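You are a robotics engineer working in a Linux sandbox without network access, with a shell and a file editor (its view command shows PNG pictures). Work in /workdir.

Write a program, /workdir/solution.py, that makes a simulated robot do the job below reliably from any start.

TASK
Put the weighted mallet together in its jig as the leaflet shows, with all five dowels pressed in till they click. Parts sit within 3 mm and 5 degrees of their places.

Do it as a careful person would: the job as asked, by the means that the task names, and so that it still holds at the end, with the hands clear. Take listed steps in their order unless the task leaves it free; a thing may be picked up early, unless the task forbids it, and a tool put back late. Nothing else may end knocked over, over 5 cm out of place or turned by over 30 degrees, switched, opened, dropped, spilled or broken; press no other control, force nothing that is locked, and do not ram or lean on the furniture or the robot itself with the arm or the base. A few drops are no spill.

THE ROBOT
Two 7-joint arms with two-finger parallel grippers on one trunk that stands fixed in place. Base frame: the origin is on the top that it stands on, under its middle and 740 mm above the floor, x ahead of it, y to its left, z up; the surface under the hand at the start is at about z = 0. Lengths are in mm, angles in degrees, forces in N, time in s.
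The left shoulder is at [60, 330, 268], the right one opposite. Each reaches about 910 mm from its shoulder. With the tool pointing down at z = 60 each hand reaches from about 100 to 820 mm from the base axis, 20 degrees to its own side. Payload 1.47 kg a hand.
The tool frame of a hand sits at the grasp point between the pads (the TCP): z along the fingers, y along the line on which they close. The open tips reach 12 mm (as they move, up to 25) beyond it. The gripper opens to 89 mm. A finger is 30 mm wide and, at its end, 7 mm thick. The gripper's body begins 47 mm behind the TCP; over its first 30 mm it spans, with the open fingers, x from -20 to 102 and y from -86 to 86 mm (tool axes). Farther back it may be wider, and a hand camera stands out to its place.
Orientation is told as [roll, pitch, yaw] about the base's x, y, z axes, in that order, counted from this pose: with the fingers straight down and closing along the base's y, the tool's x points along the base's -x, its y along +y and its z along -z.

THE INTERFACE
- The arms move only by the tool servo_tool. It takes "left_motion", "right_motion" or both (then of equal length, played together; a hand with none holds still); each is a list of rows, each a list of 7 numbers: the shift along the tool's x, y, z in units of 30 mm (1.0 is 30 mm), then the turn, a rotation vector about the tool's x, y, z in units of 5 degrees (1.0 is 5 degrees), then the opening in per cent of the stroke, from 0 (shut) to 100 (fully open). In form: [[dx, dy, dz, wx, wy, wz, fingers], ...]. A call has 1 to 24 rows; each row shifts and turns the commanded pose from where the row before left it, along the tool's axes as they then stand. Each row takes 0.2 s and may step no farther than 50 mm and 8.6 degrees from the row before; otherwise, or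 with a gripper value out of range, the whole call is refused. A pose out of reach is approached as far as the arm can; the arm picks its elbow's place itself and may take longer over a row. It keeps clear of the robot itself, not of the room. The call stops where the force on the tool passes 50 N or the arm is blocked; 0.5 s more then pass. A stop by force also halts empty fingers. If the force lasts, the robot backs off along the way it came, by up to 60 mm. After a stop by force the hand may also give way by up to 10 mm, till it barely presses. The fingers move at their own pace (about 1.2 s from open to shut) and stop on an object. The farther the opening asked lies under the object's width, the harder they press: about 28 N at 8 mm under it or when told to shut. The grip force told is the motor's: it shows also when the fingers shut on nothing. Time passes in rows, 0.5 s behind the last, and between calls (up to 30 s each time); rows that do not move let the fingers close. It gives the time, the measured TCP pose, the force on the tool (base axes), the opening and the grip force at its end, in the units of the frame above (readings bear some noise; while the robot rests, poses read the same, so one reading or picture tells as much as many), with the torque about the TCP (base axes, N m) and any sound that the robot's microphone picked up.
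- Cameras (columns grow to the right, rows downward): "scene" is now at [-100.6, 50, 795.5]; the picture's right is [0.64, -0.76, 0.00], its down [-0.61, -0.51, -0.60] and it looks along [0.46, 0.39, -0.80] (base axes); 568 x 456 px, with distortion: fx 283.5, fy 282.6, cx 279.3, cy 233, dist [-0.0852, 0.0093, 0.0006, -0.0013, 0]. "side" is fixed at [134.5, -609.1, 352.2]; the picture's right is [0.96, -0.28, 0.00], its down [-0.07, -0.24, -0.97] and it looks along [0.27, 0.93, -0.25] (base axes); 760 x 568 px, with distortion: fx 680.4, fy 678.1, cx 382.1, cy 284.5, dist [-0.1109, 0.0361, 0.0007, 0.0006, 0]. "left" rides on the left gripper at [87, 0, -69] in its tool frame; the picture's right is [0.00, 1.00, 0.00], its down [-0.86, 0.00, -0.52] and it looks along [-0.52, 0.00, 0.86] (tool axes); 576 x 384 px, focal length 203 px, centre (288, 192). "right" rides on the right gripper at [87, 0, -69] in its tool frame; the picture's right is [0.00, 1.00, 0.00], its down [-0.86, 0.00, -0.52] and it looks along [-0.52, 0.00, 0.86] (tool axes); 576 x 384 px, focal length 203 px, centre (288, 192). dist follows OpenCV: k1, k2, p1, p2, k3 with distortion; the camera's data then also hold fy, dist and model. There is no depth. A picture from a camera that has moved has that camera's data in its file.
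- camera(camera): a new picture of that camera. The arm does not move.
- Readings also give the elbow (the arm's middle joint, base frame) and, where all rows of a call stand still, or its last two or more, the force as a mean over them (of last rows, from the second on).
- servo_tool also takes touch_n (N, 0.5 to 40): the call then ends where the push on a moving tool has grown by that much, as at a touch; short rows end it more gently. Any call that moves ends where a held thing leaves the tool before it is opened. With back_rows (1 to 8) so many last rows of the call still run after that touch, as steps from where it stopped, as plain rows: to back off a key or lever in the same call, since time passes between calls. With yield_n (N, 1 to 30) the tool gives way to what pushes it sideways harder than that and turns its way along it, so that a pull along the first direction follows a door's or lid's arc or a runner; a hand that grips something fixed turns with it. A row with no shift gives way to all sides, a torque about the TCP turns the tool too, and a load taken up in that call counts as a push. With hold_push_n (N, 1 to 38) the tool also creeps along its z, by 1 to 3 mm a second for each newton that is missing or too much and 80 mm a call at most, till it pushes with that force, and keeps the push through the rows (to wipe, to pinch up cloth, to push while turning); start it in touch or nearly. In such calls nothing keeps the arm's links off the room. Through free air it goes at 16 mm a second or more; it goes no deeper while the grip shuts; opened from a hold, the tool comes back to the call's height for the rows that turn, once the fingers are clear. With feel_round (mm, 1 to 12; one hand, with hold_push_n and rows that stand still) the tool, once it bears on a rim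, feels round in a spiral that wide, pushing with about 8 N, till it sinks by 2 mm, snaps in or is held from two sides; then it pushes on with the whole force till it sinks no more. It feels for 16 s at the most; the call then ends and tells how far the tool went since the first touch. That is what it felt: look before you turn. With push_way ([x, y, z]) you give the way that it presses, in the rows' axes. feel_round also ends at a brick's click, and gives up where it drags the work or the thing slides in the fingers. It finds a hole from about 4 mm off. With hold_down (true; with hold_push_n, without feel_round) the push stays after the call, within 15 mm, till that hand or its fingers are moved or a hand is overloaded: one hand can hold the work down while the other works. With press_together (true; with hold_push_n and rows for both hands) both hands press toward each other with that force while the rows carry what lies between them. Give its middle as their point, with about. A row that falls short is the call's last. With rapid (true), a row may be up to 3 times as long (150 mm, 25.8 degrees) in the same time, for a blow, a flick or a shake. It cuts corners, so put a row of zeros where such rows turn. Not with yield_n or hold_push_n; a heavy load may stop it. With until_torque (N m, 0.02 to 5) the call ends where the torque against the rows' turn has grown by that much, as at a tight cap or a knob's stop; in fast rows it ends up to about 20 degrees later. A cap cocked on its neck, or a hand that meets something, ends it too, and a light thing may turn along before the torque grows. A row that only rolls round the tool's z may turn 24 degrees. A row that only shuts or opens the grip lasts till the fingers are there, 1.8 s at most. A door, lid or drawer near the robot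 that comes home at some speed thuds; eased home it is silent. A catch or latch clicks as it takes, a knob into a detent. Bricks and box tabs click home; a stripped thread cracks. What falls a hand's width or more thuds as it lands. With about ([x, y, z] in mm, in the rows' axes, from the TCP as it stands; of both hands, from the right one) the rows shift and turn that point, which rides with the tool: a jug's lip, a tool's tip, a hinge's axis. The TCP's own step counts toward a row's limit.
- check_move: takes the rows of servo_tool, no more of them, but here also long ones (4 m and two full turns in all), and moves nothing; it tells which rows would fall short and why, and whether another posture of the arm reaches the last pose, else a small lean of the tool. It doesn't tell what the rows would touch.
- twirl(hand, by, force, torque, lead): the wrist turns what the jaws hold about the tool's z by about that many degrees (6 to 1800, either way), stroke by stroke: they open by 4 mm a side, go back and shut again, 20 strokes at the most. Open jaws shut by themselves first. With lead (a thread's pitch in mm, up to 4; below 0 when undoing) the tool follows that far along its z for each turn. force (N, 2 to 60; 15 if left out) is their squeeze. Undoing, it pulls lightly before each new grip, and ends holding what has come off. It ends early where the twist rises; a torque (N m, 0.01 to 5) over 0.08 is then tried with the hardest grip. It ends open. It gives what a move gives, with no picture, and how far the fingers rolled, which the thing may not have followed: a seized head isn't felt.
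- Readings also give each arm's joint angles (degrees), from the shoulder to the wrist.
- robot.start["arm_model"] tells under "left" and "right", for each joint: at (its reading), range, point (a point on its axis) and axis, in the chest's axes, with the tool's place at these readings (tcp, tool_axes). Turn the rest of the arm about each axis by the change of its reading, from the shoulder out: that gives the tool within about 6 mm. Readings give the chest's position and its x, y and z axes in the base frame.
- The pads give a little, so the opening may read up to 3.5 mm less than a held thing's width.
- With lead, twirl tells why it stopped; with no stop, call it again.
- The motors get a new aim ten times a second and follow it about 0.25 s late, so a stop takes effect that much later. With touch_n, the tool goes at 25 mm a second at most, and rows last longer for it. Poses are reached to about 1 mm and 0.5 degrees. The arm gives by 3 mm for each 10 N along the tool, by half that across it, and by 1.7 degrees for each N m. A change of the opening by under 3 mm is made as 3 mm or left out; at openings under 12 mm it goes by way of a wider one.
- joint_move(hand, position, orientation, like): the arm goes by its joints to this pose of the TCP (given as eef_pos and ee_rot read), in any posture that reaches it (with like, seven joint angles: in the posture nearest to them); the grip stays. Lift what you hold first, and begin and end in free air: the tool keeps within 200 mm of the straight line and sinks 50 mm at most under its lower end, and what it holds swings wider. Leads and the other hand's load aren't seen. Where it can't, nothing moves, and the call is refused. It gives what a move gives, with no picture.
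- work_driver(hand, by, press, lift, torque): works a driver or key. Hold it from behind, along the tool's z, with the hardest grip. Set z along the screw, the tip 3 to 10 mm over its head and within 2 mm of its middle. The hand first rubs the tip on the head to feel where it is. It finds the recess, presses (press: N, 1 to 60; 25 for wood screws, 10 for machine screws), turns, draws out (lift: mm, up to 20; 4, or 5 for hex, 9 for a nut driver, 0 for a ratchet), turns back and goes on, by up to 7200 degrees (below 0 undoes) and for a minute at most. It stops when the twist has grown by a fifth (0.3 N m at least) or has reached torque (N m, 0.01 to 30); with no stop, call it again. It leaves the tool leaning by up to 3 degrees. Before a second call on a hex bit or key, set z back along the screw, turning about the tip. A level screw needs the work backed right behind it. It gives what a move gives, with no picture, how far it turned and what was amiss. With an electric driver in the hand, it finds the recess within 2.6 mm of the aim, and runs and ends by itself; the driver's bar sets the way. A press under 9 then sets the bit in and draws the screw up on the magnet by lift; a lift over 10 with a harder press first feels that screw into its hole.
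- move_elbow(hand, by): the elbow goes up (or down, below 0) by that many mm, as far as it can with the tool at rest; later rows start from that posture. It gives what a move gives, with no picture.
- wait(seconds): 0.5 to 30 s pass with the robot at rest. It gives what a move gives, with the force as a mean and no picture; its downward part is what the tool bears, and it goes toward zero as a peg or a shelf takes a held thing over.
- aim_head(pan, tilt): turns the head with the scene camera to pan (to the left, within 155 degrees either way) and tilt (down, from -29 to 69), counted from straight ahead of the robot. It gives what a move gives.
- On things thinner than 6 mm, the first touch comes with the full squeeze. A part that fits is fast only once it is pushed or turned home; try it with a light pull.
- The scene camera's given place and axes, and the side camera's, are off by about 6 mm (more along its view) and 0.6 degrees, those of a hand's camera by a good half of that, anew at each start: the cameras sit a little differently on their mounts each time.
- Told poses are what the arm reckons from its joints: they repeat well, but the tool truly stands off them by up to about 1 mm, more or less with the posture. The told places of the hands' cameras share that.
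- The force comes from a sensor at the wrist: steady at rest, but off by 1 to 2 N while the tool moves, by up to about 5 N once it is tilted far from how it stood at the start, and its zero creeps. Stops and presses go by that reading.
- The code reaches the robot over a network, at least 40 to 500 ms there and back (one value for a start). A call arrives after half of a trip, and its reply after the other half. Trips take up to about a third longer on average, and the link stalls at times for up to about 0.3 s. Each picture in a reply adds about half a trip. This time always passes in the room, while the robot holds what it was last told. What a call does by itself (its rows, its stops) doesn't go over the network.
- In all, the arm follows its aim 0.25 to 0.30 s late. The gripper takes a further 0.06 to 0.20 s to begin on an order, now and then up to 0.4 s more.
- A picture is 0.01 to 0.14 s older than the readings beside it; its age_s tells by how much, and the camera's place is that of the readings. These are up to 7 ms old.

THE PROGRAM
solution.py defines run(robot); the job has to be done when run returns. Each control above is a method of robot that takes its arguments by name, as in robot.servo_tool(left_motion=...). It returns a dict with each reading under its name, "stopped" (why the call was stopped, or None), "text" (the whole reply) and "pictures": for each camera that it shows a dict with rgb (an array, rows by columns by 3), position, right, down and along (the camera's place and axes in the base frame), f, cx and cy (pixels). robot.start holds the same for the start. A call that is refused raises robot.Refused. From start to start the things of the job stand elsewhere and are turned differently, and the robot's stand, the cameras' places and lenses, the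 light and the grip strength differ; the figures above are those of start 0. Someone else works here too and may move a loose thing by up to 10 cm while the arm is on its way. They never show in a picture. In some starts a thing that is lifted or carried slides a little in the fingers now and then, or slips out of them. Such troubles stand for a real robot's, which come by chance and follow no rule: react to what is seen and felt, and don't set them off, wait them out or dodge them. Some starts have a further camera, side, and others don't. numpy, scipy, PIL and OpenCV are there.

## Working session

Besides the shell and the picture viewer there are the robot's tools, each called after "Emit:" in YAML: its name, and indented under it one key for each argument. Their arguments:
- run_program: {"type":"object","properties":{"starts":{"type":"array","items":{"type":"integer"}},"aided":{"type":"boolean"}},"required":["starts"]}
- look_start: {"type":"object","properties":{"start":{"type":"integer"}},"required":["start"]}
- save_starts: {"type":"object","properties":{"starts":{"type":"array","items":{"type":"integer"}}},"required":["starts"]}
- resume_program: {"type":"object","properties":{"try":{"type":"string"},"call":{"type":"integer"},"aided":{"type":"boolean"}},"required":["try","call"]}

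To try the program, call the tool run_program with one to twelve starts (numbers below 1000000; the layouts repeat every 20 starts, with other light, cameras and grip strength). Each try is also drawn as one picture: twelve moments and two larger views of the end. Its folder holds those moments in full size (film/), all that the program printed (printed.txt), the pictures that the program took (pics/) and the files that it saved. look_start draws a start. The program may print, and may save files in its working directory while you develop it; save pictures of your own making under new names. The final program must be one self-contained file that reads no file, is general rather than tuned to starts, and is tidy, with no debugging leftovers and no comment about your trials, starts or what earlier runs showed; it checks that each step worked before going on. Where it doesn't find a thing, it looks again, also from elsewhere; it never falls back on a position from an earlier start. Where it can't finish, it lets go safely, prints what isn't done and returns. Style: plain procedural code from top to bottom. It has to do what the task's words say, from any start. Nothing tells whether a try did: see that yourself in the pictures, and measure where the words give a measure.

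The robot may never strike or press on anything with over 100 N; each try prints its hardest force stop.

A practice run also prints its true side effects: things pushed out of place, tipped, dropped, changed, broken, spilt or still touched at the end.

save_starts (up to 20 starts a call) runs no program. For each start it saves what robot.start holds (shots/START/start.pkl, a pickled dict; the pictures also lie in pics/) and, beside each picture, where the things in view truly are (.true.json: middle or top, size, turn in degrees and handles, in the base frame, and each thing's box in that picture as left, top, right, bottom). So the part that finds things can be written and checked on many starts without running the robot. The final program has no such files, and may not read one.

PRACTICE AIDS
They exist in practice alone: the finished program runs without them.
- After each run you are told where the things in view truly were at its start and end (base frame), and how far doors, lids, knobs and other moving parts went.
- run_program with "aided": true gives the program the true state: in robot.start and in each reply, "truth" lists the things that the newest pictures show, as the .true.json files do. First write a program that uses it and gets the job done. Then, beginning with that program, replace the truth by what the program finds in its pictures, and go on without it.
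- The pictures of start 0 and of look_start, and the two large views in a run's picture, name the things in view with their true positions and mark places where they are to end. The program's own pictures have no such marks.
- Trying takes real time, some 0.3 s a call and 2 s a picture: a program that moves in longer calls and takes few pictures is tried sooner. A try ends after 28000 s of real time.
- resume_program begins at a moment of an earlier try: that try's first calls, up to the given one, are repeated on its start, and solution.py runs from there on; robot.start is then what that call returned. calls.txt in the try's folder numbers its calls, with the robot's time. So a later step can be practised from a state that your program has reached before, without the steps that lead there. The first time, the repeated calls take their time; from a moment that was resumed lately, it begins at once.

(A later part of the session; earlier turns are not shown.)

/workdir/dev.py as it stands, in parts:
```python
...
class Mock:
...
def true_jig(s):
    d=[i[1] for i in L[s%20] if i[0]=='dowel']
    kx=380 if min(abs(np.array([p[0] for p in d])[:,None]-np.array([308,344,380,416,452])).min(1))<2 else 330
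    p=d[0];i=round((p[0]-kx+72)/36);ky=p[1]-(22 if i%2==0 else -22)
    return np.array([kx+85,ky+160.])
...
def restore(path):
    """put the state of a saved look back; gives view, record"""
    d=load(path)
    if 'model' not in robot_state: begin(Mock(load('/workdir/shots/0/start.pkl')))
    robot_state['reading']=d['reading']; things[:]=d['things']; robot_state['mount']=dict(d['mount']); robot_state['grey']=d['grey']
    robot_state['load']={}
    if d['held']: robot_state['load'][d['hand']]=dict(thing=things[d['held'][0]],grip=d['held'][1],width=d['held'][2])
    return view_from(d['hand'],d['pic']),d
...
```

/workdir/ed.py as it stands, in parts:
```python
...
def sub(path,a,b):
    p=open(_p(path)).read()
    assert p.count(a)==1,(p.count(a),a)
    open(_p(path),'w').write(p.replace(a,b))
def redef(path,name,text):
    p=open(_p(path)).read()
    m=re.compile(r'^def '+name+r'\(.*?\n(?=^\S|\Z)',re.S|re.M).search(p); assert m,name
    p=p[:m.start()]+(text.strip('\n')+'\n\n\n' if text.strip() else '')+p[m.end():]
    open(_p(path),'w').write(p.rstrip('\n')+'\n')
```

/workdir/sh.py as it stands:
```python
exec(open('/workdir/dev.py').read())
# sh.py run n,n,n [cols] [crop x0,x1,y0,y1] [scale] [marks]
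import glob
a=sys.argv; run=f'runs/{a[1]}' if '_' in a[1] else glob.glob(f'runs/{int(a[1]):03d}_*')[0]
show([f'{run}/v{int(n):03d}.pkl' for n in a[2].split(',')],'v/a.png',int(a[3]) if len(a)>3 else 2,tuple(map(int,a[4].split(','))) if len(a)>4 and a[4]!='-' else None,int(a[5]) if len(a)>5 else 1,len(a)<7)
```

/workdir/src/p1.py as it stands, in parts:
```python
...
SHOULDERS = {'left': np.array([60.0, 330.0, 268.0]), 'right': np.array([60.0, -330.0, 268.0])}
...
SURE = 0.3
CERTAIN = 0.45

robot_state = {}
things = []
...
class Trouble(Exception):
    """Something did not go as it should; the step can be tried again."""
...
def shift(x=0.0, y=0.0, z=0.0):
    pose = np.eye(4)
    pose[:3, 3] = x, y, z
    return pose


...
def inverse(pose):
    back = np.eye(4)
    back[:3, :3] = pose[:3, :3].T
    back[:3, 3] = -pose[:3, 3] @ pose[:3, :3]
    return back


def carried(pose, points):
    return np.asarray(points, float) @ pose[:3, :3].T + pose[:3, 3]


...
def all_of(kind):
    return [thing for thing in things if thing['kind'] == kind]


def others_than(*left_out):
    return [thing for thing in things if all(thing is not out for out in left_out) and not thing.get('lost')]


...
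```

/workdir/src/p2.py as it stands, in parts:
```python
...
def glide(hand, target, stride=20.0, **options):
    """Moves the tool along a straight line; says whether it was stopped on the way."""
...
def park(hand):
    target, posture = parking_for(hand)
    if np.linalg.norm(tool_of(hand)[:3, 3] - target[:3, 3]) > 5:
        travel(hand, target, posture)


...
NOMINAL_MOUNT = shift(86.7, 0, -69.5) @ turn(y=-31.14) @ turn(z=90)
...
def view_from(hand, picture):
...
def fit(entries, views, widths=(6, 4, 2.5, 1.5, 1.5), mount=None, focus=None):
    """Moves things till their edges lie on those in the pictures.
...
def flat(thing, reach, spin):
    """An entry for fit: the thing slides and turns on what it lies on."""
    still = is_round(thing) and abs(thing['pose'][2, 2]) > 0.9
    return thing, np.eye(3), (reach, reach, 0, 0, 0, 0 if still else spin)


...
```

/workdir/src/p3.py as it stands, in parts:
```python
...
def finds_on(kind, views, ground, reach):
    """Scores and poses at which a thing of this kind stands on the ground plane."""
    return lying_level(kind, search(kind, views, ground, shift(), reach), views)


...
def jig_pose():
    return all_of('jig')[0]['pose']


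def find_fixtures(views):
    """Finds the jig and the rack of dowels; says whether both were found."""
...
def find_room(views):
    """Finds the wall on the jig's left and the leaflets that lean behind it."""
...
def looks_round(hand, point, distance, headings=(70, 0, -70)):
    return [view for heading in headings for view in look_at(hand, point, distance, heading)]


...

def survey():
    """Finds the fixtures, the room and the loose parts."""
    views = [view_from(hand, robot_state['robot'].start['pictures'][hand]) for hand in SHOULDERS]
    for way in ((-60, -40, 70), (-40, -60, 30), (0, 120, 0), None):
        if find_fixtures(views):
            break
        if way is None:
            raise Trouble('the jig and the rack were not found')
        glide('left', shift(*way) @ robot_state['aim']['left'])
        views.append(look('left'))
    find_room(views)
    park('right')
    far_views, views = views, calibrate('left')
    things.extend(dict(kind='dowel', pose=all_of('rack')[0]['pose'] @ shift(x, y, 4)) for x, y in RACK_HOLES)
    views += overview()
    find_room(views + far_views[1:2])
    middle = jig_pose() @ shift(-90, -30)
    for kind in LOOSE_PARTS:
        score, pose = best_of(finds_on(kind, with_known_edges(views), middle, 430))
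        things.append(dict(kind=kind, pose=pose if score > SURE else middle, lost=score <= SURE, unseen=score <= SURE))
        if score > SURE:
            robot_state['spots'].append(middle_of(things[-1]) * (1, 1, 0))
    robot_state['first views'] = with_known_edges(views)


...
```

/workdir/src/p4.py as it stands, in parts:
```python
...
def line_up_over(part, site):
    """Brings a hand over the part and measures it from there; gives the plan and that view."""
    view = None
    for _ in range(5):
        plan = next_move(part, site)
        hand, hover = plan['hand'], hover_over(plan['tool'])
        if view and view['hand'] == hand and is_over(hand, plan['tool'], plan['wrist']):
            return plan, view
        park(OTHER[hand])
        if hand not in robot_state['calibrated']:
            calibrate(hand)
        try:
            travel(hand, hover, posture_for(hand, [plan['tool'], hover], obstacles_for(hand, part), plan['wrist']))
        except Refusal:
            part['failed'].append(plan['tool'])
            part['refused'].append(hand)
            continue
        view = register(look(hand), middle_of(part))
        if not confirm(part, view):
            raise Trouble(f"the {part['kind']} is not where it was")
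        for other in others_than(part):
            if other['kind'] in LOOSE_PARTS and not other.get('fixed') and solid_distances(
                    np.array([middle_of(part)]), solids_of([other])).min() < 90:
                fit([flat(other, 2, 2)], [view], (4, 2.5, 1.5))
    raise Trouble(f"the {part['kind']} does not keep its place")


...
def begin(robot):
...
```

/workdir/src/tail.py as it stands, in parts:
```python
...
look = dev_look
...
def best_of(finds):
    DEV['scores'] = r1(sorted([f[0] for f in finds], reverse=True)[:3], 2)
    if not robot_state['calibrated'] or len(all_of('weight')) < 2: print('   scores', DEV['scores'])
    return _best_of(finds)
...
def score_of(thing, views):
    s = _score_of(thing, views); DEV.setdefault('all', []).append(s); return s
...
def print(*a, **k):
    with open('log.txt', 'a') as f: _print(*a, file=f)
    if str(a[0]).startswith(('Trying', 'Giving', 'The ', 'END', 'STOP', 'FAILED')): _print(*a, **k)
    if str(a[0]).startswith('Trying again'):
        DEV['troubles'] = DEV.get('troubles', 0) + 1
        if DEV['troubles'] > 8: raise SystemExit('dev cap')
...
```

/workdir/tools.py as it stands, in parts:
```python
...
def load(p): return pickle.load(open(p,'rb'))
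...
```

```bash
cd /workdir && grep -v "^ *$" runs/016_start100/log.txt | cut -c1-200 | grep -v "jm \|look " | head -48; for s in 101 102 104 106 107 110 111 112 113 114; do echo $s; grep "scores\|'rack'\|'jig'" runs/016_start$s/log.txt | head -20 | tr '\n' ' ' | sed 's/scores//g; s/  */ /g'; echo; done
```

```text
   scores [0.53, 0.37, 0.34]
   scores [0.33, 0.29, 0.25]
   scores [0.8, 0.41, 0.0]
   scores [0.84]
   scores [0.75, 0.55, 0.52]
   scores [0.86, 0.84, 0.0]
   scores [0.84, 0.0]
   scores [0.74, 0.73]
   scores [0.73]
survey [48s] mount [-0.9, 0.5, -5.1] [0.08, -0.14, -0.05]
   ('jig', [464.6, 249.9, 0.0], 0.03) 
   ('rack', [379.8, 127.9, 0.0], -0.14) 
   ('wall', [0.0, 639.8, 0.0], 0.0) 
   ('leaflet', [573.7, 182.9, 0.0], -1.97) 
   ('leaflet', [580.0, -471.1, 0.0], 0.03) 
   marked cheek [167.7, 525.4, 9.0] yaw 111.6 tilt 0.0 | err [-0.3, -0.6, 0.0] dyaw -0.4 ttilt 0 
   red cheek [542.9, 465.1, 9.0] yaw 95.8 tilt 0.0 | err [-0.1, 0.1, -0.0] dyaw -0.2 ttilt 0 
   handle [319.6, 395.7, 11.0] yaw -1.4 tilt 0.0 | err [0.6, -0.3, 0.0] dyaw -0.4 ttilt 0 
   block [334.1, -29.1, 11.0] yaw 170.3 tilt 0.0 | err [0.1, -0.1, 0.0] dyaw 0.3 ttilt 0 
   block [227.1, 47.4, 11.0] yaw 141.3 tilt 0.0 | err [-0.9, -0.6, 0.0] dyaw 0.3 ttilt 0 
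   weight [516.8, 70.0, 10.5] yaw 0.0 tilt 0.0 | err [-0.2, -0.0, -0.5] ttilt 0 
   weight [166.9, 138.5, 10.5] yaw 0.0 tilt 0.0 | err [-1.1, -0.5, -0.5] ttilt 0 
STEP ('marked cheek', 0, 0) [48s] real 125
  confirm True [0.83, 0.79, 0.33] marked cheek [168.3, 525.5, 9.0] yaw 111.6 tilt 0.0 | err [0.3, -0.5, 0.0] dyaw -0.4 ttilt 0
  pick left final head 22 tilt 0 w 58.0+12 tcp [0.0, 0.0, 27.1]
  grip 0.83 d [-0.2, 0.1, 0.4] rot [0.1, 0.1, 0.1] reg [0.0, -0.0, -0.2] marked cheek [464.2, 249.7, 90.2] yaw 179.8 tilt 0.2 | err [0.2, -0.3, 0.2] dyaw -0.2 ttilt 0
  grip 0.77 d [-0.0, -0.0, 0.0] rot [0.1, -0.0, 0.0] reg [-0.3, 0.2, -0.3] marked cheek [464.7, 249.6, 33.0] yaw -179.7 tilt 0.2 | err [-0.3, -0.4, 0.0] dyaw 0.3 ttilt 0
  lowered True height 3.9 (release 4, entry 8)
  inspect 0.1 [0.87, 0.87, 0.87] off [-0.3, 0.1, 0.1] marked cheek [464.3, 250.0, 17.1] yaw -0.1 tilt 0.0 | err [-0.7, 0.0, 0.1] dyaw -0.1 ttilt 0
STEP ('dowel', -19.5, 41) [100s] real 155
  confirm True [0.53, 0.52, 0.2] dowel [342.4, 64.8, 27.0] yaw 0.0 tilt 0.0 | err [-1.6, -3.2, -4.0] ttilt 0
  confirm True [0.59, 0.54] dowel [341.1, 67.6, 27.0] yaw 0.0 tilt 0.0 | err [-2.9, -0.4, -4.0] ttilt 0
  pick left final head 0 tilt 0 w 10+12 tcp [0.0, 0.0, 58.0]
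  grip 0.77 d [0.4, 0.1, -1.1] rot [0.0, 0.9, -0.0] reg [-0.1, 0.1, 0.1] dowel [444.9, 290.1, 110.3] yaw -0.2 tilt 0.9 | err [-2.1, 0.1, -1.7] ttilt 0
  grip 0.74 d [0.2, 0.1, -0.1] rot [0.0, 0.3, 0.0] reg [-0.2, 0.0, -0.2] dowel [445.7, 292.4, 59.8] yaw -0.2 tilt 0.4 | err [-2.3, -0.6, -2.2] ttilt 1
  grip 0.73 d [0.0, 0.0, -0.1] rot [0.0, -0.0, -0.0] reg [-0.2, -0.1, -0.3] dowel [445.3, 290.9, 59.8] yaw -0.2 tilt 0.0 | err [-1.7, -0.1, -1.2] ttilt 1
    servo [444.2, 291.1, 80.0] aim [444.4, 290.8, 74.1] F [-0.5, -0.2, 0.9] gap 10.0  stopped in row 8 (left hand): the force on the tool changed by as much
    servo [443.9, 291.3, 73.3] aim [444.4, 290.8, 80.0] F [0.6, -0.1, 0.9] gap 10.0  FEEL stopped in row 3 (left hand): it sank and bears again, or is held from
  lowered True height 4.6 (release 5, entry 14)
  pushed to 11 N: tcp z 73.0 clicks 0
    servo [444.9, 291.2, 96.3] aim [444.9, 291.0, 84.4] F [-0.6, 0.3, 0.7] gap 0.0  stopped in row 7 (left hand): the force on the tool changed by as much
    servo [442.6, 291.2, 90.5] aim [440.8, 291.4, 85.8] F [0.2, 0.4, 9.3] gap 0.0 snap 
  pushed to 28 N: tcp z 90.7 clicks 1
  pressed 28: felt 0.3
  inspect 0.5 [0.79, 0.79, 0.51, 0.58, 0.56] off [-0.1, 0.1, 0.5] dowel [444.8, 291.1, 39.5] yaw -0.1 tilt 0.1 | err [-0.2, 0.1, -0.5] ttilt 0
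STEP ('dowel', -19.5, -41) [158s] real 186
  confirm False [0.28, 0.22] dowel [343.7, 106.0, 31.0] yaw -0.1 tilt 0.0 | err [35.7, -6.0, 0.0] ttilt 0
Trying again, as the dowel is not where it was.
101
 [0.49, 0.38, 0.29] [0.65, 0.46, 0.45] [0.82, 0.21] [0.83] [0.73, 0.51, 0.45] [0.86, 0.84, 0.0] [0.84, 0.21, 0.0] [0.79, 0.76] [0.76] ('jig', [464.9, 150.1, 0.0], 0.09) ('rack', [380.2, -10.4, 0.0], 0.11) 
102
 [0.47, 0.34, 0.3] [0.54, 0.33, 0.22] [0.77, 0.35] [0.82, 0.13] [0.74, 0.54, 0.48] [0.89, 0.86, 0.29] [0.86, 0.29, 0.0] [0.72, 0.65] [0.65] ('jig', [464.4, 350.2, 0.0], 0.07) ('rack', [379.6, 189.9, 0.0], 0.06) 
104
 [0.42, 0.35, 0.33] [0.61, 0.34, 0.29] [0.72, 0.3, 0.3] [0.73] [0.69, 0.45, 0.42] [0.72, 0.71, 0.28] [0.71, 0.0, 0.0] [0.63, 0.6] [0.6] ('jig', [465.4, 150.5, 0.0], -0.19) ('rack', [379.9, -9.4, 0.0], -0.18) 
106
 [0.73, 0.44, 0.41] [0.57, 0.37, 0.35] [0.84, 0.37, 0.35] [0.85, 0.42, 0.19] [0.74, 0.46, 0.44] [0.9, 0.89, 0.0] [0.89, 0.0, 0.0] [0.78, 0.73] [0.73] ('jig', [465.1, 349.7, 0.0], -0.01) ('rack', [380.1, 189.3, 0.0], 0.03) 
107
 [0.46, 0.36, 0.32] [0.62, 0.34, 0.27] [0.83] [0.83] [0.72, 0.4, 0.38] [0.87, 0.85, 0.25] [0.85, 0.25, 0.23] [0.77, 0.75] [0.75] ('jig', [464.7, 350.3, 0.0], 0.15) ('rack', [380.3, 189.7, 0.0], 0.21) 
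110
 [0.48, 0.38, 0.37] [0.65, 0.4, 0.31] [0.67] [0.71, 0.35, 0.14] [0.71, 0.48, 0.47] [0.79, 0.79, 0.0] [0.79, 0.0, 0.0] [0.67, 0.6] [0.6] ('jig', [465.2, 150.2, 0.0], -0.14) ('rack', [379.8, -9.8, 0.0], -0.11) 
111
 [0.6, 0.41, 0.37] [0.44, 0.39, 0.3] [0.79, 0.32] [0.79, 0.17] [0.73, 0.35, 0.23] [0.84, 0.84, 0.28] [0.84, 0.0, 0.0] [0.75, 0.74] [0.74] ('jig', [464.6, 350.3, 0.0], 0.08) ('rack', [379.9, 189.9, 0.0], 0.07) 
112
 [0.53, 0.42, 0.27] [0.35, 0.25, 0.19] [0.77, 0.33] [0.81, 0.38, 0.14] [0.68, 0.48, 0.41] [0.79, 0.76] [0.76, 0.0] [0.76, 0.71, 0.05] [0.71, 0.05] ('jig', [465.3, 251.1, 0.0], 0.04) ('rack', [380.5, 90.6, 0.0], 0.01) 
113
 [0.52, 0.33, 0.27] [0.34, 0.27, 0.2] [0.8, 0.41, 0.38] [0.79, 0.34, 0.16] [0.73, 0.5, 0.47] [0.85, 0.8] [0.8, 0.0] [0.74, 0.73, 0.06] [0.73, 0.06] ('jig', [415.1, 100.4, 0.0], -0.06) ('rack', [330.0, -59.8, 0.0], -0.07) 
114
 [0.63, 0.42, 0.4] [0.75, 0.44, 0.42] [0.75, 0.37, 0.11] [0.81] [0.65, 0.45, 0.0] [0.85, 0.82] [0.82, 0.0] [0.73, 0.68] [0.68] ('jig', [464.6, 200.4, 0.0], 0.04) ('rack', [379.8, 40.0, 0.0], 0.07) 
```

```bash
cd /workdir && python sh.py 016_start103 1,2,3,15 2 - 1 && ls runs/016_start103 | grep -v pkl; ls runs/016_start103/pics | head -5
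```

```text
calls.txt
film
film.png
log.txt
pics
printed.txt
solution.py
000_left.json
000_left.png
000_right.json
000_right.png
000_scene.json
```

View /workdir/v/a.png

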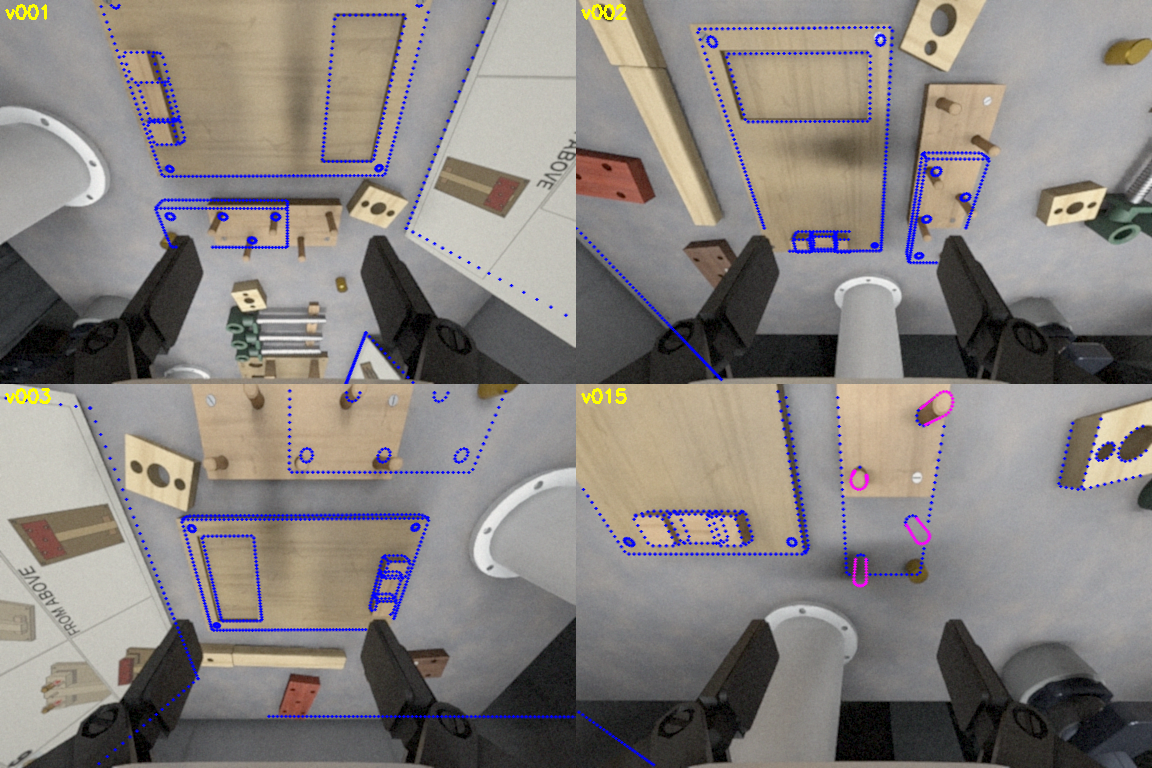

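```bash
cd /workdir && cat > t22.py <<'E'
exec(open('/workdir/dev.py').read())
import glob,re
for run in sorted(glob.glob('runs/016_*')+glob.glob('runs/013_*')):
    s=int(run.split('start')[1]); J=true_jig(s)
    vs=[restore(f'{run}/v{i:03d}.pkl')[0] for i in (1,2,3)]
    robot_state['mount']['left']=NOMINAL_MOUNT
    things[:]=others_than(*all_of('jig'),*all_of('rack'))
    out=f'{s}'
    t=time.time()
    for kind,tr in (('jig',J),('rack',J+(-85,-160))):
        f=sorted(finds_on(kind,vs,shift(400,150),400),key=lambda f:-f[0])
        out+=f" | {kind} "+' '.join(f"{a:.2f}({np.linalg.norm(p[:2,3]-tr):.0f})" for a,p in f[:3])
        things.append(dict(kind=kind,pose=f[0][1],fixed=True))
        entries=[flat(th,5,2) for th in all_of('jig')+all_of('rack')]
        for widths in ((12, 9, 6, 4), (4, 2.5, 1.5, 1.5)):
            fit(entries, vs, widths, mount=(3, 3, 4, 0.4, 0.4, 0.4))
        out+=f" -> {score_of(things[-1],vs):.2f}({np.linalg.norm(things[-1]['pose'][:2,3]-tr):.1f})"
    print(out, (inverse(NOMINAL_MOUNT)@robot_state['mount']['left'])[:3,3].round(1), f'{time.time()-t:.1f}s')
E
python t22.py
```

```text
13 | jig 0.63(1) 0.35(17) 0.35(25) -> 0.75(0.7) | rack 0.72(0) 0.42(73) 0.37(40) -> 0.73(0.1) [ 0.7  0.  -0.4] 2.0s
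14 | jig 0.38(1) 0.26(59) 0.23(21) -> 0.75(0.3) | rack 0.73(0) 0.44(72) 0.42(72) -> 0.73(0.4) [-2.2  1.3 -3.3] 1.6s
16 | jig 0.41(4) 0.30(23) 0.27(59) -> 0.80(0.3) | rack 0.76(0) 0.39(72) 0.38(36) -> 0.76(0.6) [ 1.5 -0.2  6.7] 1.9s
18 | jig 0.51(2) 0.29(40) 0.29(18) -> 0.80(0.7) | rack 0.77(1) 0.43(72) 0.39(37) -> 0.77(0.7) [ 1.  -2.5 -2.3] 1.6s
25 | jig 0.43(2) 0.30(27) 0.28(20) -> 0.81(0.6) | rack 0.77(1) 0.45(71) 0.42(73) -> 0.77(0.9) [-2.  -0.9  2.2] 2.0s
7 | jig 0.39(2) 0.24(19) 0.24(58) -> 0.78(1.2) | rack 0.75(0) 0.40(72) 0.38(36) -> 0.76(0.4) [-1.9  0.6 -2.6] 1.7s
100 | jig 0.37(3) 0.26(57) 0.26(23) -> 0.80(0.4) | rack 0.77(0) 0.44(72) 0.39(37) -> 0.77(0.5) [-1.2  0.4 -5.2] 1.9s
101 | jig 0.38(3) 0.32(30) 0.27(57) -> 0.79(0.3) | rack 0.78(1) 0.44(36) 0.44(23) -> 0.78(0.6) [-0.2  0.5 -6.1] 2.1s
102 | jig 0.45(1) 0.31(15) 0.28(39) -> 0.80(0.6) | rack 0.79(0) 0.45(72) 0.39(41) -> 0.80(0.5) [ 2.5  0.6 -3.8] 2.3s
103 | jig 0.32(3) 0.25(62) 0.25(20) -> 0.76(0.4) | rack 0.73(0) 0.42(17) 0.39(36) -> 0.73(0.1) [ 3.4 -1.3  4.4] 2.5s
104 | jig 0.43(2) 0.28(20) 0.24(39) -> 0.77(0.6) | rack 0.75(1) 0.42(72) 0.38(36) -> 0.76(0.7) [ 0.3 -1.2 -2.5] 1.7s
106 | jig 0.39(3) 0.29(22) 0.24(77) -> 0.80(0.4) | rack 0.76(1) 0.47(72) 0.46(72) -> 0.77(0.7) [ 4.2  1.3 -0.6] 1.7s
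107 | jig 0.36(5) 0.29(15) 0.27(22) -> 0.81(0.3) | rack 0.76(0) 0.44(72) 0.39(36) -> 0.77(0.2) [ 3.9 -1.3  7. ] 1.9s
110 | jig 0.32(1) 0.21(21) 0.18(41) -> 0.77(0.3) | rack 0.75(0) 0.42(72) 0.38(40) -> 0.76(0.2) [ 1.1 -0.1 -5.2] 1.7s
111 | jig 0.34(5) 0.25(24) 0.00(66) -> 0.81(0.4) | rack 0.77(0) 0.43(73) 0.39(36) -> 0.77(0.3) [-2.8  4.3  6.1] 2.0s
112 | jig 0.43(1) 0.26(17) 0.23(40) -> 0.79(1.1) | rack 0.75(1) 0.43(72) 0.37(36) -> 0.75(1.0) [-3.   2.6 -2.8] 2.0s
113 | jig 0.34(3) 0.26(20) 0.24(42) -> 0.80(0.4) | rack 0.77(0) 0.43(72) 0.41(36) -> 0.78(0.2) [-1.7 -0.9 -8.8] 2.5s
114 | jig 0.37(0) 0.24(58) 0.19(79) -> 0.79(0.6) | rack 0.75(0) 0.44(72) 0.41(72) -> 0.76(0.2) [ 3.7  2.8 -6.6] 2.0s
```

Emit:
save_starts:
  starts: [500,501,502,503,504,505,506,507,508,509,510,511,512,513,514,515,516,517,518,519]

```text
shots/500: start.pkl, pics/000_scene.true.json, pics/000_right.true.json, pics/000_left.true.json, pics/000_side.true.json
shots/501: start.pkl, pics/000_scene.true.json, pics/000_right.true.json, pics/000_left.true.json, pics/000_side.true.json
shots/502: start.pkl, pics/000_scene.true.json, pics/000_right.true.json, pics/000_left.true.json, pics/000_side.true.json
shots/503: start.pkl, pics/000_scene.true.json, pics/000_right.true.json, pics/000_left.true.json, pics/000_side.true.json
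shots/504: start.pkl, pics/000_scene.true.json, pics/000_right.true.json, pics/000_left.true.json, pics/000_side.true.json
shots/505: start.pkl, pics/000_scene.true.json, pics/000_right.true.json, pics/000_left.true.json, pics/000_side.true.json
shots/506: start.pkl, pics/000_scene.true.json, pics/000_right.true.json, pics/000_left.true.json, pics/000_side.true.json
shots/507: start.pkl, pics/000_scene.true.json, pics/000_right.true.json, pics/000_left.true.json, pics/000_side.true.json
shots/508: start.pkl, pics/000_scene.true.json, pics/000_right.true.json, pics/000_left.true.json, pics/000_side.true.json
shots/509: start.pkl, pics/000_scene.true.json, pics/000_right.true.json, pics/000_left.true.json, pics/000_side.true.json
shots/510: start.pkl, pics/000_scene.true.json, pics/000_right.true.json, pics/000_left.true.json, pics/000_side.true.json
shots/511: start.pkl, pics/000_scene.true.json, pics/000_right.true.json, pics/000_left.true.json, pics/000_side.true.json
shots/512: start.pkl, pics/000_scene.true.json, pics/000_right.true.json, pics/000_left.true.json, pics/000_side.true.json
shots/513: start.pkl, pics/000_scene.true.json, pics/000_right.true.json, pics/000_left.true.json, pics/000_side.true.json
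shots/514: start.pkl, pics/000_scene.true.json, pics/000_right.true.json, pics/000_left.true.json, pics/000_side.true.json
shots/515: start.pkl, pics/000_scene.true.json, pics/000_right.true.json, pics/000_left.true.json, pics/000_side.true.json
shots/516: start.pkl, pics/000_scene.true.json, pics/000_right.true.json, pics/000_left.true.json, pics/000_side.true.json
shots/517: start.pkl, pics/000_scene.true.json, pics/000_right.true.json, pics/000_left.true.json, pics/000_side.true.json
shots/518: start.pkl, pics/000_scene.true.json, pics/000_right.true.json, pics/000_left.true.json, pics/000_side.true.json
shots/519: start.pkl, pics/000_scene.true.json, pics/000_right.true.json, pics/000_left.true.json, pics/000_side.true.json
```

```bash
cd /workdir && cat > t23.py <<'E'
exec(open('/workdir/dev.py').read())
import glob
for d in sorted(glob.glob('shots/*'),key=lambda d:int(d[6:])):
    s=int(d[6:])
    if s<int(sys.argv[1]) or s>=int(sys.argv[2]): continue
    J=true_jig(s); st=load(f'{d}/start.pkl'); begin(Mock(st))
    vs=[view_from(h,st['pictures'][h]) for h in SHOULDERS]
    f=sorted(finds_on('jig',vs,shift(400,150),400),key=lambda f:-f[0])
    out=f'{s} '+' '.join(f"{a:.2f}({np.linalg.norm(p[:2,3]-J):.0f})" for a,p in f[:3])
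    things.append(dict(kind='jig',pose=f[0][1],fixed=True))
    find_room(vs)
    out+=' wall '+str([round(t['pose'][1,3]-J[1]) for t in all_of('wall')])+' leaf '+str([(t['pose'][:2,3]-J).round().tolist() for t in all_of('leaflet')])
    print(out)
E
(python t23.py 0 20 > /tmp/a.txt &  python t23.py 500 520 > /tmp/b.txt; wait); cat /tmp/a.txt /tmp/b.txt
```

```text
0 0.72(2) 0.46(59) 0.35(42) wall [389] leaf [[111.0, -59.0], [113.0, -719.0]]
1 0.55(4) 0.39(33) 0.37(58) wall [392] leaf [[112.0, -83.0], [119.0, -719.0]]
2 0.66(1) 0.36(39) 0.33(41) wall [380] leaf [[106.0, 78.0], [117.0, -720.0]]
3 0.61(3) 0.42(14) 0.30(17) wall [396] leaf [[111.0, 26.0], [113.0, -712.0]]
4 0.46(0) 0.33(44) 0.30(19) wall [389] leaf [[97.0, -13.0]]
5 0.48(3) 0.37(19) 0.33(14) wall [390] leaf [[91.0, -7.0], [117.0, -711.0]]
6 0.48(4) 0.28(20) 0.26(47) wall [389] leaf [[83.0, -56.0], [115.0, -713.0]]
7 0.62(4) 0.38(686) 0.35(61) wall [393] leaf [[119.0, 69.0], [124.0, -726.0]]
8 0.61(6) 0.41(33) 0.37(52) wall [393] leaf [[97.0, 92.0], [116.0, -718.0]]
9 0.50(2) 0.34(61) 0.31(45) wall [391] leaf [[111.0, 103.0], [115.0, -722.0]]
10 0.67(2) 0.41(56) 0.37(48) wall [386] leaf [[99.0, 76.0], [116.0, -707.0]]
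11 0.57(5) 0.46(676) 0.32(61) wall [387] leaf [[120.0, -718.0], [108.0, 77.0]]
12 0.52(3) 0.34(59) 0.32(41) wall [386] leaf [[105.0, 13.0], [113.0, -719.0]]
13 0.65(0) 0.41(61) 0.36(43) wall [390] leaf [[109.0, -19.0], [114.0, -718.0]]
14 0.52(5) 0.38(59) 0.35(77) wall [392] leaf [[120.0, -9.0], [116.0, -720.0]]
15 0.52(5) 0.30(57) 0.28(16) wall [388] leaf [[109.0, 12.0], [112.0, -714.0]]
16 0.57(5) 0.42(18) 0.40(56) wall [390] leaf [[111.0, -70.0], [117.0, -715.0]]
17 0.62(3) 0.42(61) 0.38(23) wall [395] leaf [[118.0, 31.0], [120.0, -710.0]]
18 0.62(3) 0.31(57) 0.29(46) wall [391] leaf [[103.0, 55.0], [116.0, -716.0]]
19 0.56(4) 0.43(19) 0.38(20) wall [387] leaf [[89.0, -49.0], [123.0, -731.0]]
500 0.50(3) 0.33(58) 0.29(31) wall [387] leaf [[113.0, -66.0], [121.0, -723.0]]
501 0.51(9) 0.32(33) 0.31(18) wall [391] leaf [[115.0, -84.0], [117.0, -720.0]]
502 0.59(6) 0.40(678) 0.34(58) wall [390] leaf [[103.0, 83.0], [113.0, -712.0]]
503 0.55(4) 0.34(682) 0.25(56) wall [386] leaf [[109.0, 26.0], [117.0, -712.0]]
504 0.64(1) 0.41(39) 0.40(59) wall [388] leaf [[98.0, -15.0], [126.0, -723.0]]
505 0.75(2) 0.46(15) 0.39(36) wall [387] leaf [[92.0, -13.0], [116.0, -718.0]]
506 0.65(4) 0.40(43) 0.39(21) wall [394] leaf [[79.0, -63.0], [116.0, -714.0]]
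507 0.48(3) 0.37(681) 0.35(62) wall [384] leaf [[116.0, 66.0], [117.0, -720.0]]
508 0.57(6) 0.36(34) 0.34(62) wall [392] leaf [[95.0, 97.0], [122.0, -719.0]]
509 0.54(5) 0.36(35) 0.35(68) wall [389] leaf [[112.0, 100.0], [114.0, -719.0]]
510 0.58(0) 0.36(54) 0.33(64) wall [390] leaf [[97.0, 75.0], [118.0, -723.0]]
511 0.45(5) 0.34(673) 0.33(39) wall [392] leaf [[106.0, 73.0], [110.0, -710.0]]
512 0.38(5) 0.30(61) 0.27(36) wall [391] leaf [[107.0, 19.0], [124.0, -719.0]]
513 0.62(5) 0.41(46) 0.36(56) wall [392] leaf [[102.0, -10.0], [114.0, -718.0]]
514 0.57(4) 0.41(20) 0.32(83) wall [392] leaf [[125.0, -14.0], [120.0, -728.0]]
515 0.53(6) 0.31(63) 0.23(131) wall [386] leaf [[115.0, 13.0], [118.0, -719.0]]
516 0.52(5) 0.32(64) 0.28(78) wall [394] leaf [[121.0, -67.0], [117.0, -715.0]]
517 0.53(1) 0.38(58) 0.36(16) wall [387] leaf [[114.0, 25.0], [124.0, -716.0]]
518 0.64(5) 0.42(19) 0.33(47) wall [389] leaf [[107.0, 51.0], [122.0, -711.0]]
519 0.60(1) 0.36(18) 0.32(60) wall [389] leaf [[90.0, -48.0], [112.0, -723.0]]
```

```bash
cd /workdir && cp -r src bak/src_e && cat ed.py && python - <<'E'
exec(open('ed.py').read())
redef('p3','find_fixtures','''def align(fixtures, views, reach):
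    """Fits the place on its hand of the camera that took these views, and within reach that of the fixtures."""
    entries = [flat(thing, reach, reach / 3) for thing in fixtures]
    for widths in ((12, 9, 6, 4), (4, 2.5, 1.5, 1.5)) if views else ():
        fit(entries, views, widths, mount=(3, 3, 5, 0.4, 0.4, 0.4))


def find_fixture(kind, views):
    """Finds the jig or the rack anew, allowing for cameras that sit a little off; gives how sure the find is."""
    earlier, mounts, finds = all_of(kind), robot_state['mount'], []
    things[:] = others_than(*earlier)
    for _, pose in finds_on(kind, views, shift(400, 150), 400):
        thing, robot_state['mount'] = dict(kind=kind, pose=pose), dict(mounts)
        for hand, reach in (('left', 5), ('right', 0)):
            align([thing], [view for view in views if view['hand'] == hand], reach)
        finds.append((score_of(thing, views), thing['pose']))
    robot_state['mount'] = mounts
    score, pose = best_of(finds)
    things.extend([dict(kind=kind, pose=pose, fixed=True)] if score else earlier)
    return score
''')
E
cat > t23.py <<'E'
exec(open('/workdir/dev.py').read())
import glob
_b=best_of
def best_of(f):
    global F
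    F=sorted(f,key=lambda f:-f[0]); return _b(f)
for d in sorted(glob.glob('shots/*'),key=lambda d:int(d[6:])):
    s=int(d[6:])
    if s<int(sys.argv[1]) or s>=int(sys.argv[2]): continue
    J=true_jig(s); st=load(f'{d}/start.pkl'); begin(Mock(st))
    vs=[view_from(h,st['pictures'][h]) for h in SHOULDERS]
    t=time.time(); find_fixture('jig',vs)
    print(f'{s} '+' '.join(f"{a:.2f}({np.linalg.norm(p[:2,3]-J):.0f})" for a,p in F[:4]), f'{time.time()-t:.1f}')
E
(python t23.py 0 20 > /tmp/a.txt &  python t23.py 500 520 > /tmp/b.txt; wait); paste /tmp/a.txt /tmp/b.txt
```

```text
import re
def _p(path): return '/workdir/src/'+(path if path.endswith('.py') else path+'.py')
def sub(path,a,b):
    p=open(_p(path)).read()
    assert p.count(a)==1,(p.count(a),a)
    open(_p(path),'w').write(p.replace(a,b))
def redef(path,name,text):
    p=open(_p(path)).read()
    m=re.compile(r'^def '+name+r'\(.*?\n(?=^\S|\Z)',re.S|re.M).search(p); assert m,name
    p=p[:m.start()]+(text.strip('\n')+'\n\n\n' if text.strip() else '')+p[m.end():]
    open(_p(path),'w').write(p.rstrip('\n')+'\n')
0 0.86(4) 0.51(68) 0.37(48) 0.37(60) 1.3	500 0.80(2) 0.43(69) 0.42(63) 0.31(42) 1.3
1 0.80(3) 0.45(69) 0.43(37) 0.43(62) 0.9	501 0.81(6) 0.68(11) 0.45(37) 0.34(35) 0.9
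2 0.76(6) 0.61(32) 0.35(67) 0.33(51) 1.1	502 0.70(23) 0.40(678) 0.38(65) 0.24(120) 1.2
3 0.85(5) 0.85(5) 0.49(16) 0.41(64) 0.9	503 0.85(6) 0.40(682) 0.39(61) 0.30(79) 0.9
4 0.89(3) 0.73(16) 0.46(57) 0.45(28) 1.0	504 0.83(3) 0.48(40) 0.39(64) 0.36(34) 1.1
5 0.86(3) 0.85(6) 0.45(33) 0.41(67) 0.9	505 0.81(3) 0.55(21) 0.41(57) 0.36(64) 0.9
6 0.83(0) 0.45(24) 0.33(64) 0.32(74) 0.9	506 0.82(4) 0.57(28) 0.46(23) 0.37(58) 1.2
7 0.78(3) 0.45(686) 0.34(32) 0.34(33) 0.9	507 0.83(3) 0.44(684) 0.41(64) 0.39(71) 0.9
8 0.83(5) 0.54(35) 0.40(34) 0.39(33) 0.9	508 0.85(6) 0.46(64) 0.38(52) 0.29(109) 0.9
9 0.81(4) 0.45(64) 0.41(39) 0.27(11) 1.0	509 0.84(3) 0.41(48) 0.39(34) 0.38(72) 1.0
10 0.86(2) 0.43(59) 0.38(47) 0.35(29) 0.9	510 0.79(2) 0.42(58) 0.40(61) 0.37(49) 0.9
11 0.80(3) 0.51(676) 0.42(66) 0.25(13) 0.9	511 0.83(6) 0.42(59) 0.36(51) 0.36(673) 0.9
12 0.86(1) 0.45(43) 0.43(63) 0.41(49) 0.9	512 0.83(4) 0.44(67) 0.37(39) 0.29(71) 0.9
13 0.88(1) 0.43(54) 0.43(67) 0.09(176) 0.9	513 0.85(4) 0.46(61) 0.44(69) 0.42(46) 0.9
14 0.77(3) 0.45(58) 0.44(65) 0.36(40) 1.0	514 0.85(10) 0.85(6) 0.47(59) 0.46(66) 1.0
15 0.87(3) 0.87(5) 0.45(57) 0.39(77) 0.9	515 0.85(5) 0.47(65) 0.30(128) 0.30(133) 1.0
16 0.86(4) 0.74(12) 0.44(57) 0.44(64) 1.0	516 0.79(2) 0.43(74) 0.42(81) 0.37(48) 1.0
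17 0.81(1) 0.48(68) 0.46(26) 0.33(71) 1.0	517 0.86(1) 0.86(6) 0.47(60) 0.44(79) 0.9
18 0.79(1) 0.45(61) 0.45(62) 0.34(47) 0.9	518 0.83(4) 0.83(3) 0.39(69) 0.38(42) 0.9
19 0.90(8) 0.90(3) 0.76(14) 0.43(66) 0.9	519 0.89(1) 0.89(6) 0.41(77) 0.37(70) 0.9
```

```bash
cd /workdir && python - <<'E'
exec(open('ed.py').read())
redef('p3','calibrate','''def fixture_views(hand, twist=0):
    """Views of the jig and the rack from three sides."""
    views = looks_round(hand, carried(jig_pose(), (-70, -60, 0)), 170, np.add((90, 0, -90), twist))
    if not views:
        raise Trouble('the jig cannot be looked at')
    return views


def calibrate(hand, views, reach):
    """Measures where the camera sits on the hand, by these views of the fixtures."""
    align(all_of('jig') + all_of('rack'), views, reach)
    robot_state['calibrated'].add(hand)
''')
sub('p3','''def survey():
    """Finds the fixtures, the room and the loose parts."""
    views = [view_from(hand, robot_state['robot'].start['pictures'][hand]) for hand in SHOULDERS]
    for way in ((-60, -40, 70), (-40, -60, 30), (0, 120, 0), None):
        if find_fixtures(views):
            break
        if way is None:
            raise Trouble('the jig and the rack were not found')
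        glide('left', shift(*way) @ robot_state['aim']['left'])
        views.append(look('left'))
    find_room(views)
    park('right')
    far_views, views = views, calibrate('left')
''','''def survey_from_afar():
    """Finds the jig and the room roughly, with the hands high up; gives the views."""
    views = [view_from(hand, robot_state['robot'].start['pictures'][hand]) for hand in SHOULDERS]
    for way in ((0, 0, 0), (-60, -40, 70), (-40, -60, 30), (0, 120, 0)):
        if any(way):
            glide('left', shift(*way) @ robot_state['aim']['left'])
            views.append(look('left'))
        if find_fixture('jig', views) > PLAIN:
            break
    if not all_of('jig'):
        raise Trouble('the jig was not found')
    find_room(views)
    return views


def survey_fixtures():
    """Finds the jig again from close by, and the rack of dowels; gives the views."""
    for twist, least in ((0, PLAIN), (-25, PLAIN), (25, CERTAIN)):
        views = fixture_views('left', twist)
        if find_fixture('jig', views) > least:
            align(all_of('jig'), views, 5)
            if find_fixture('rack', views) > least:
                calibrate('left', views, 5)
                return views
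    raise Trouble('the jig and the rack were not found')


def survey():
    """Finds the fixtures, the room and the loose parts."""
    far_views = survey_from_afar()
    park('right')
    views = survey_fixtures()
''')
sub('p1','CERTAIN = 0.45\n','CERTAIN = 0.45\nPLAIN = 0.6\n')
sub('p4','            calibrate(hand)\n','            calibrate(hand, fixture_views(hand), 0)\n')
E
cat > t22.py <<'E'
exec(open('/workdir/dev.py').read())
import glob,re
_b=best_of
def best_of(f):
    global F
    F=sorted(f,key=lambda f:-f[0]); return _b(f)
for run in sorted(glob.glob(sys.argv[1])):
    s=int(run.split('start')[1]); J=true_jig(s)
    try: vs=[restore(f'{run}/v{i:03d}.pkl')[0] for i in (1,2,3)]
    except Exception as e: continue
    robot_state['mount']['left']=NOMINAL_MOUNT
    things[:]=others_than(*all_of('jig'),*all_of('rack'))
    out=f'{s}'
    t=time.time()
    for kind,tr in (('jig',J),('rack',J+(-85,-160))):
        find_fixture(kind,vs)
        out+=f" | {kind} "+' '.join(f"{a:.2f}({np.linalg.norm(p[:2,3]-tr):.0f})" for a,p in F[:3])
        align(all_of('jig')+all_of('rack'),vs,5)
        out+=f" -> {score_of(things[-1],vs):.2f}({np.linalg.norm(things[-1]['pose'][:2,3]-tr):.1f})"
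    print(out, (inverse(NOMINAL_MOUNT)@robot_state['mount']['left'])[:3,3].round(1), f'{time.time()-t:.1f}s')
E
(python t22.py 'runs/016_*' > /tmp/a.txt & python t22.py 'runs/01[245]_*' > /tmp/b.txt; wait); cat /tmp/a.txt /tmp/b.txt
```

```text
100 | jig 0.80(0) 0.37(60) 0.33(28) -> 0.80(0.4) | rack 0.78(1) 0.45(72) 0.40(46) -> 0.77(0.5) [-1.2  0.4 -5.2] 3.0s
101 | jig 0.79(0) 0.43(34) 0.34(39) -> 0.79(0.3) | rack 0.78(1) 0.47(72) 0.44(37) -> 0.78(0.6) [-0.2  0.5 -6.1] 3.1s
102 | jig 0.80(1) 0.38(4) 0.37(19) -> 0.80(0.6) | rack 0.80(0) 0.45(73) 0.40(47) -> 0.80(0.5) [ 2.5  0.6 -3.8] 3.0s
103 | jig 0.76(0) 0.39(60) 0.38(54) -> 0.76(0.3) | rack 0.73(0) 0.43(4) 0.40(38) -> 0.73(0.1) [ 3.4 -1.3  4.4] 3.1s
104 | jig 0.77(1) 0.38(19) 0.35(61) -> 0.77(0.6) | rack 0.76(1) 0.42(72) 0.37(40) -> 0.76(0.7) [ 0.3 -1.2 -2.5] 3.7s
106 | jig 0.81(0) 0.37(23) 0.36(78) -> 0.81(0.3) | rack 0.77(1) 0.48(72) 0.41(36) -> 0.77(0.7) [ 4.2  1.2 -0.6] 2.6s
107 | jig 0.81(0) 0.40(10) 0.37(60) -> 0.81(0.4) | rack 0.77(0) 0.45(72) 0.38(44) -> 0.77(0.2) [ 3.9 -1.3  7. ] 2.6s
110 | jig 0.77(0) 0.31(24) 0.28(39) -> 0.77(0.3) | rack 0.76(0) 0.42(72) 0.38(46) -> 0.76(0.2) [ 1.1 -0.1 -5.2] 2.7s
111 | jig 0.80(0) 0.37(60) 0.34(22) -> 0.80(0.4) | rack 0.78(0) 0.43(72) 0.38(46) -> 0.77(0.3) [-2.8  4.3  6.1] 3.1s
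112 | jig 0.79(1) 0.39(18) 0.36(18) -> 0.79(1.1) | rack 0.76(1) 0.43(72) 0.36(47) -> 0.75(1.0) [-3.   2.6 -2.8] 2.6s
113 | jig 0.80(0) 0.39(22) 0.37(45) -> 0.80(0.4) | rack 0.78(0) 0.44(72) 0.41(36) -> 0.78(0.2) [-1.7 -0.9 -8.8] 3.3s
114 | jig 0.79(1) 0.36(60) 0.28(79) -> 0.79(0.6) | rack 0.76(0) 0.44(72) 0.41(72) -> 0.76(0.1) [ 3.6  2.8 -6.6] 2.5s
10 | jig 0.80(1) 0.40(20) 0.33(22) -> 0.80(0.7) | rack 0.76(1) 0.42(72) 0.39(37) -> 0.77(0.5) [ 3.5 -1.4  0.8] 2.9s
18 | jig 0.80(1) 0.38(19) 0.33(35) -> 0.80(0.8) | rack 0.76(1) 0.43(72) 0.38(41) -> 0.76(0.7) [ 1.1 -2.6 -2.2] 3.4s
25 | jig 0.81(1) 0.44(18) 0.38(34) -> 0.81(0.7) | rack 0.77(1) 0.47(71) 0.40(36) -> 0.77(1.1) [-2.1 -0.8  2.2] 3.4s
3 | jig 0.81(0) 0.40(33) 0.34(22) -> 0.81(0.3) | rack 0.78(0) 0.47(72) 0.41(37) -> 0.78(0.1) [-3.3 -0.   4.2] 3.7s
4 | jig 0.77(1) 0.34(35) 0.34(25) -> 0.77(1.5) | rack 0.76(1) 0.44(72) 0.43(9) -> 0.75(0.7) [3.  1.5 6.6] 3.2s
6 | jig 0.78(1) 0.38(21) 0.38(20) -> 0.78(0.8) | rack 0.78(0) 0.47(72) 0.40(41) -> 0.77(0.2) [ 0.6 -0.9 -0.1] 2.5s
11 | jig 0.79(0) 0.36(60) 0.33(22) -> 0.79(0.2) | rack 0.76(0) 0.41(73) 0.37(36) -> 0.75(0.3) [0.7 0.8 0.6] 3.1s
15 | jig 0.78(1) 0.41(17) 0.40(59) -> 0.78(1.4) | rack 0.77(1) 0.42(74) 0.40(48) -> 0.76(1.4) [ 3.2 -0.2  3.4] 2.7s
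8 | jig 0.79(2) 0.44(17) 0.36(40) -> 0.79(1.7) | rack 0.77(2) 0.42(73) 0.39(42) -> 0.76(1.7) [-2.7  0.7  6. ] 2.9s
9 | jig 0.76(0) 0.32(22) 0.31(21) -> 0.76(0.1) | rack 0.72(1) 0.39(72) 0.35(41) -> 0.72(0.5) [-0.6  2.6  5.2] 2.4s
17 | jig 0.78(0) 0.39(28) 0.34(62) -> 0.78(0.3) | rack 0.74(0) 0.58(2) 0.36(41) -> 0.73(0.1) [ 0.6 -0.6  4.2] 2.6s
19 | jig 0.82(0) 0.44(18) 0.38(33) -> 0.82(0.2) | rack 0.78(1) 0.45(21) 0.39(60) -> 0.77(0.8) [ 2.5 -0.2  1.2] 2.9s
38 | jig 0.80(1) 0.33(53) 0.33(22) -> 0.80(0.7) | rack 0.77(0) 0.41(72) 0.37(41) -> 0.77(0.3) [-0.3 -1.3  5.6] 3.0s
45 | jig 0.82(1) 0.42(17) 0.36(33) -> 0.82(1.3) | rack 0.77(2) 0.46(71) 0.42(11) -> 0.77(1.7) [-2.8 -0.5 -2.4] 3.1s
```

```bash
cd /workdir && grep -v "^ *$" runs/016_start102/log.txt | cut -c1-220 | grep -v "jm \|look " | awk '/STEP \(.red/{p=1} p'; grep -n "t=\|feel\|touch" runs/016_start103/calls.txt | head -3; sed -n 1,200p runs/016_start103/calls.txt | cut -c1-110 | sed -n 48,72p
```

```text
STEP ('red cheek', 0, 0) [725s] real 547
  confirm True [0.92, 0.88, 0.13] red cheek [395.6, 596.6, 9.0] yaw 63.0 tilt 0.0 | err [-0.4, 0.6, 0.0] dyaw -0.0 ttilt 0
  pick left final head -27 tilt 0 w 58.0+12 tcp [0.0, 0.0, 24.1]
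Trying again, as the red cheek slipped out of the fingers.
  seek red cheek [405.4, 581.6, 92.6] yaw 69.1 tilt 0.1 | err [9.4, -14.4, 83.6] dyaw 6.1 ttilt 0 [743s]
  anyhow 150 0.87 (3 views) red cheek [396.0, 594.2, 9.0] yaw 65.0 tilt 0.0 | err [0.0, -0.8, 0.0] dyaw -0.0 ttilt 0
  anyhow 150 0.20 (3 views) red cheek [411.1, 608.8, 29.0] yaw 64.8 tilt 90.0 | err [15.1, 13.8, 20.0] dyaw -0.2 ttilt 0
  anyhow 24 0.84 (3 views) red cheek [396.2, 594.3, 9.0] yaw 65.0 tilt 0.0 | err [0.2, -0.7, 0.0] dyaw -0.0 ttilt 0
  anyhow 24 0.06 (3 views) red cheek [411.2, 599.4, 26.8] yaw 65.3 tilt 68.7 | err [15.2, 4.4, 17.8] dyaw 0.3 ttilt 0
  seek found red cheek [396.2, 594.3, 9.0] yaw 65.0 tilt 0.0 | err [0.2, -0.7, 0.0] dyaw -0.0 ttilt 0
  confirm True [0.92, 0.88, 0.14] red cheek [396.0, 595.1, 9.0] yaw 64.9 tilt 0.0 | err [0.0, 0.1, 0.0] dyaw -0.1 ttilt 0
  pick left final head -25 tilt 0 w 58.0+12 tcp [0.0, 0.0, 24.1]
  grip 0.86 d [0.1, 0.1, 0.3] rot [0.1, 0.0, 0.2] reg [-0.2, -0.0, -0.3] red cheek [464.3, 350.6, 90.3] yaw 179.8 tilt 0.4 | err [0.3, -0.4, 0.3] dyaw -0.2 ttilt 0
  grip 0.87 d [0.0, -0.0, -0.0] rot [0.0, 0.0, 0.0] reg [-0.0, -0.1, -0.2] red cheek [464.8, 350.6, 83.0] yaw -179.7 tilt 0.2 | err [-0.2, -0.4, 1.0] dyaw 0.3 ttilt 0
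    servo [465.4, 350.1, 89.0] aim [465.0, 350.0, 69.2] F [-0.9, 0.2, 0.9] gap 57.9  stopped in row 7 (left hand): the force on the tool changed by as much
  lowered True height 0.6 (release 0, entry 18)
    servo [462.9, 351.5, 72.9] aim [465.0, 350.0, 73.0] F [-0.1, -0.2, 2.0] gap 57.9  stopped in row 4 (left hand): the force on the tool changed by as much
  inspect 0.5 [0.73, 0.74, 0.41, 0.31, 0.28, 0.23] off [-1.7, 0.5, 0.5] red cheek [463.0, 350.9, 57.5] yaw 0.0 tilt 0.1 | err [0.0, -1.1, 0.5] dyaw 0.0 ttilt 0
The mallet is put together.
END [837s] real 636 looks 72
48 87.4 s servo_tool
49 89.4 s servo_tool
50 91.0 s servo_tool
51 93.4 s joint_move
52 95.5 s joint_move
53 96.7 s wait
54 97.0 s camera
55 100.5 s servo_tool
56 101.6 s wait
57 101.7 s camera
58 103.1 s servo_tool
59 104.9 s servo_tool
60 106.2 s servo_tool
61 107.8 s servo_tool
62 108.8 s servo_tool
63 110.0 s servo_tool
64 110.9 s servo_tool
65 112.0 s wait
66 112.1 s camera
67 117.2 s joint_move
68 119.3 s joint_move
69 121.5 s joint_move
70 122.6 s wait
71 122.7 s camera
72 125.2 s joint_move
```

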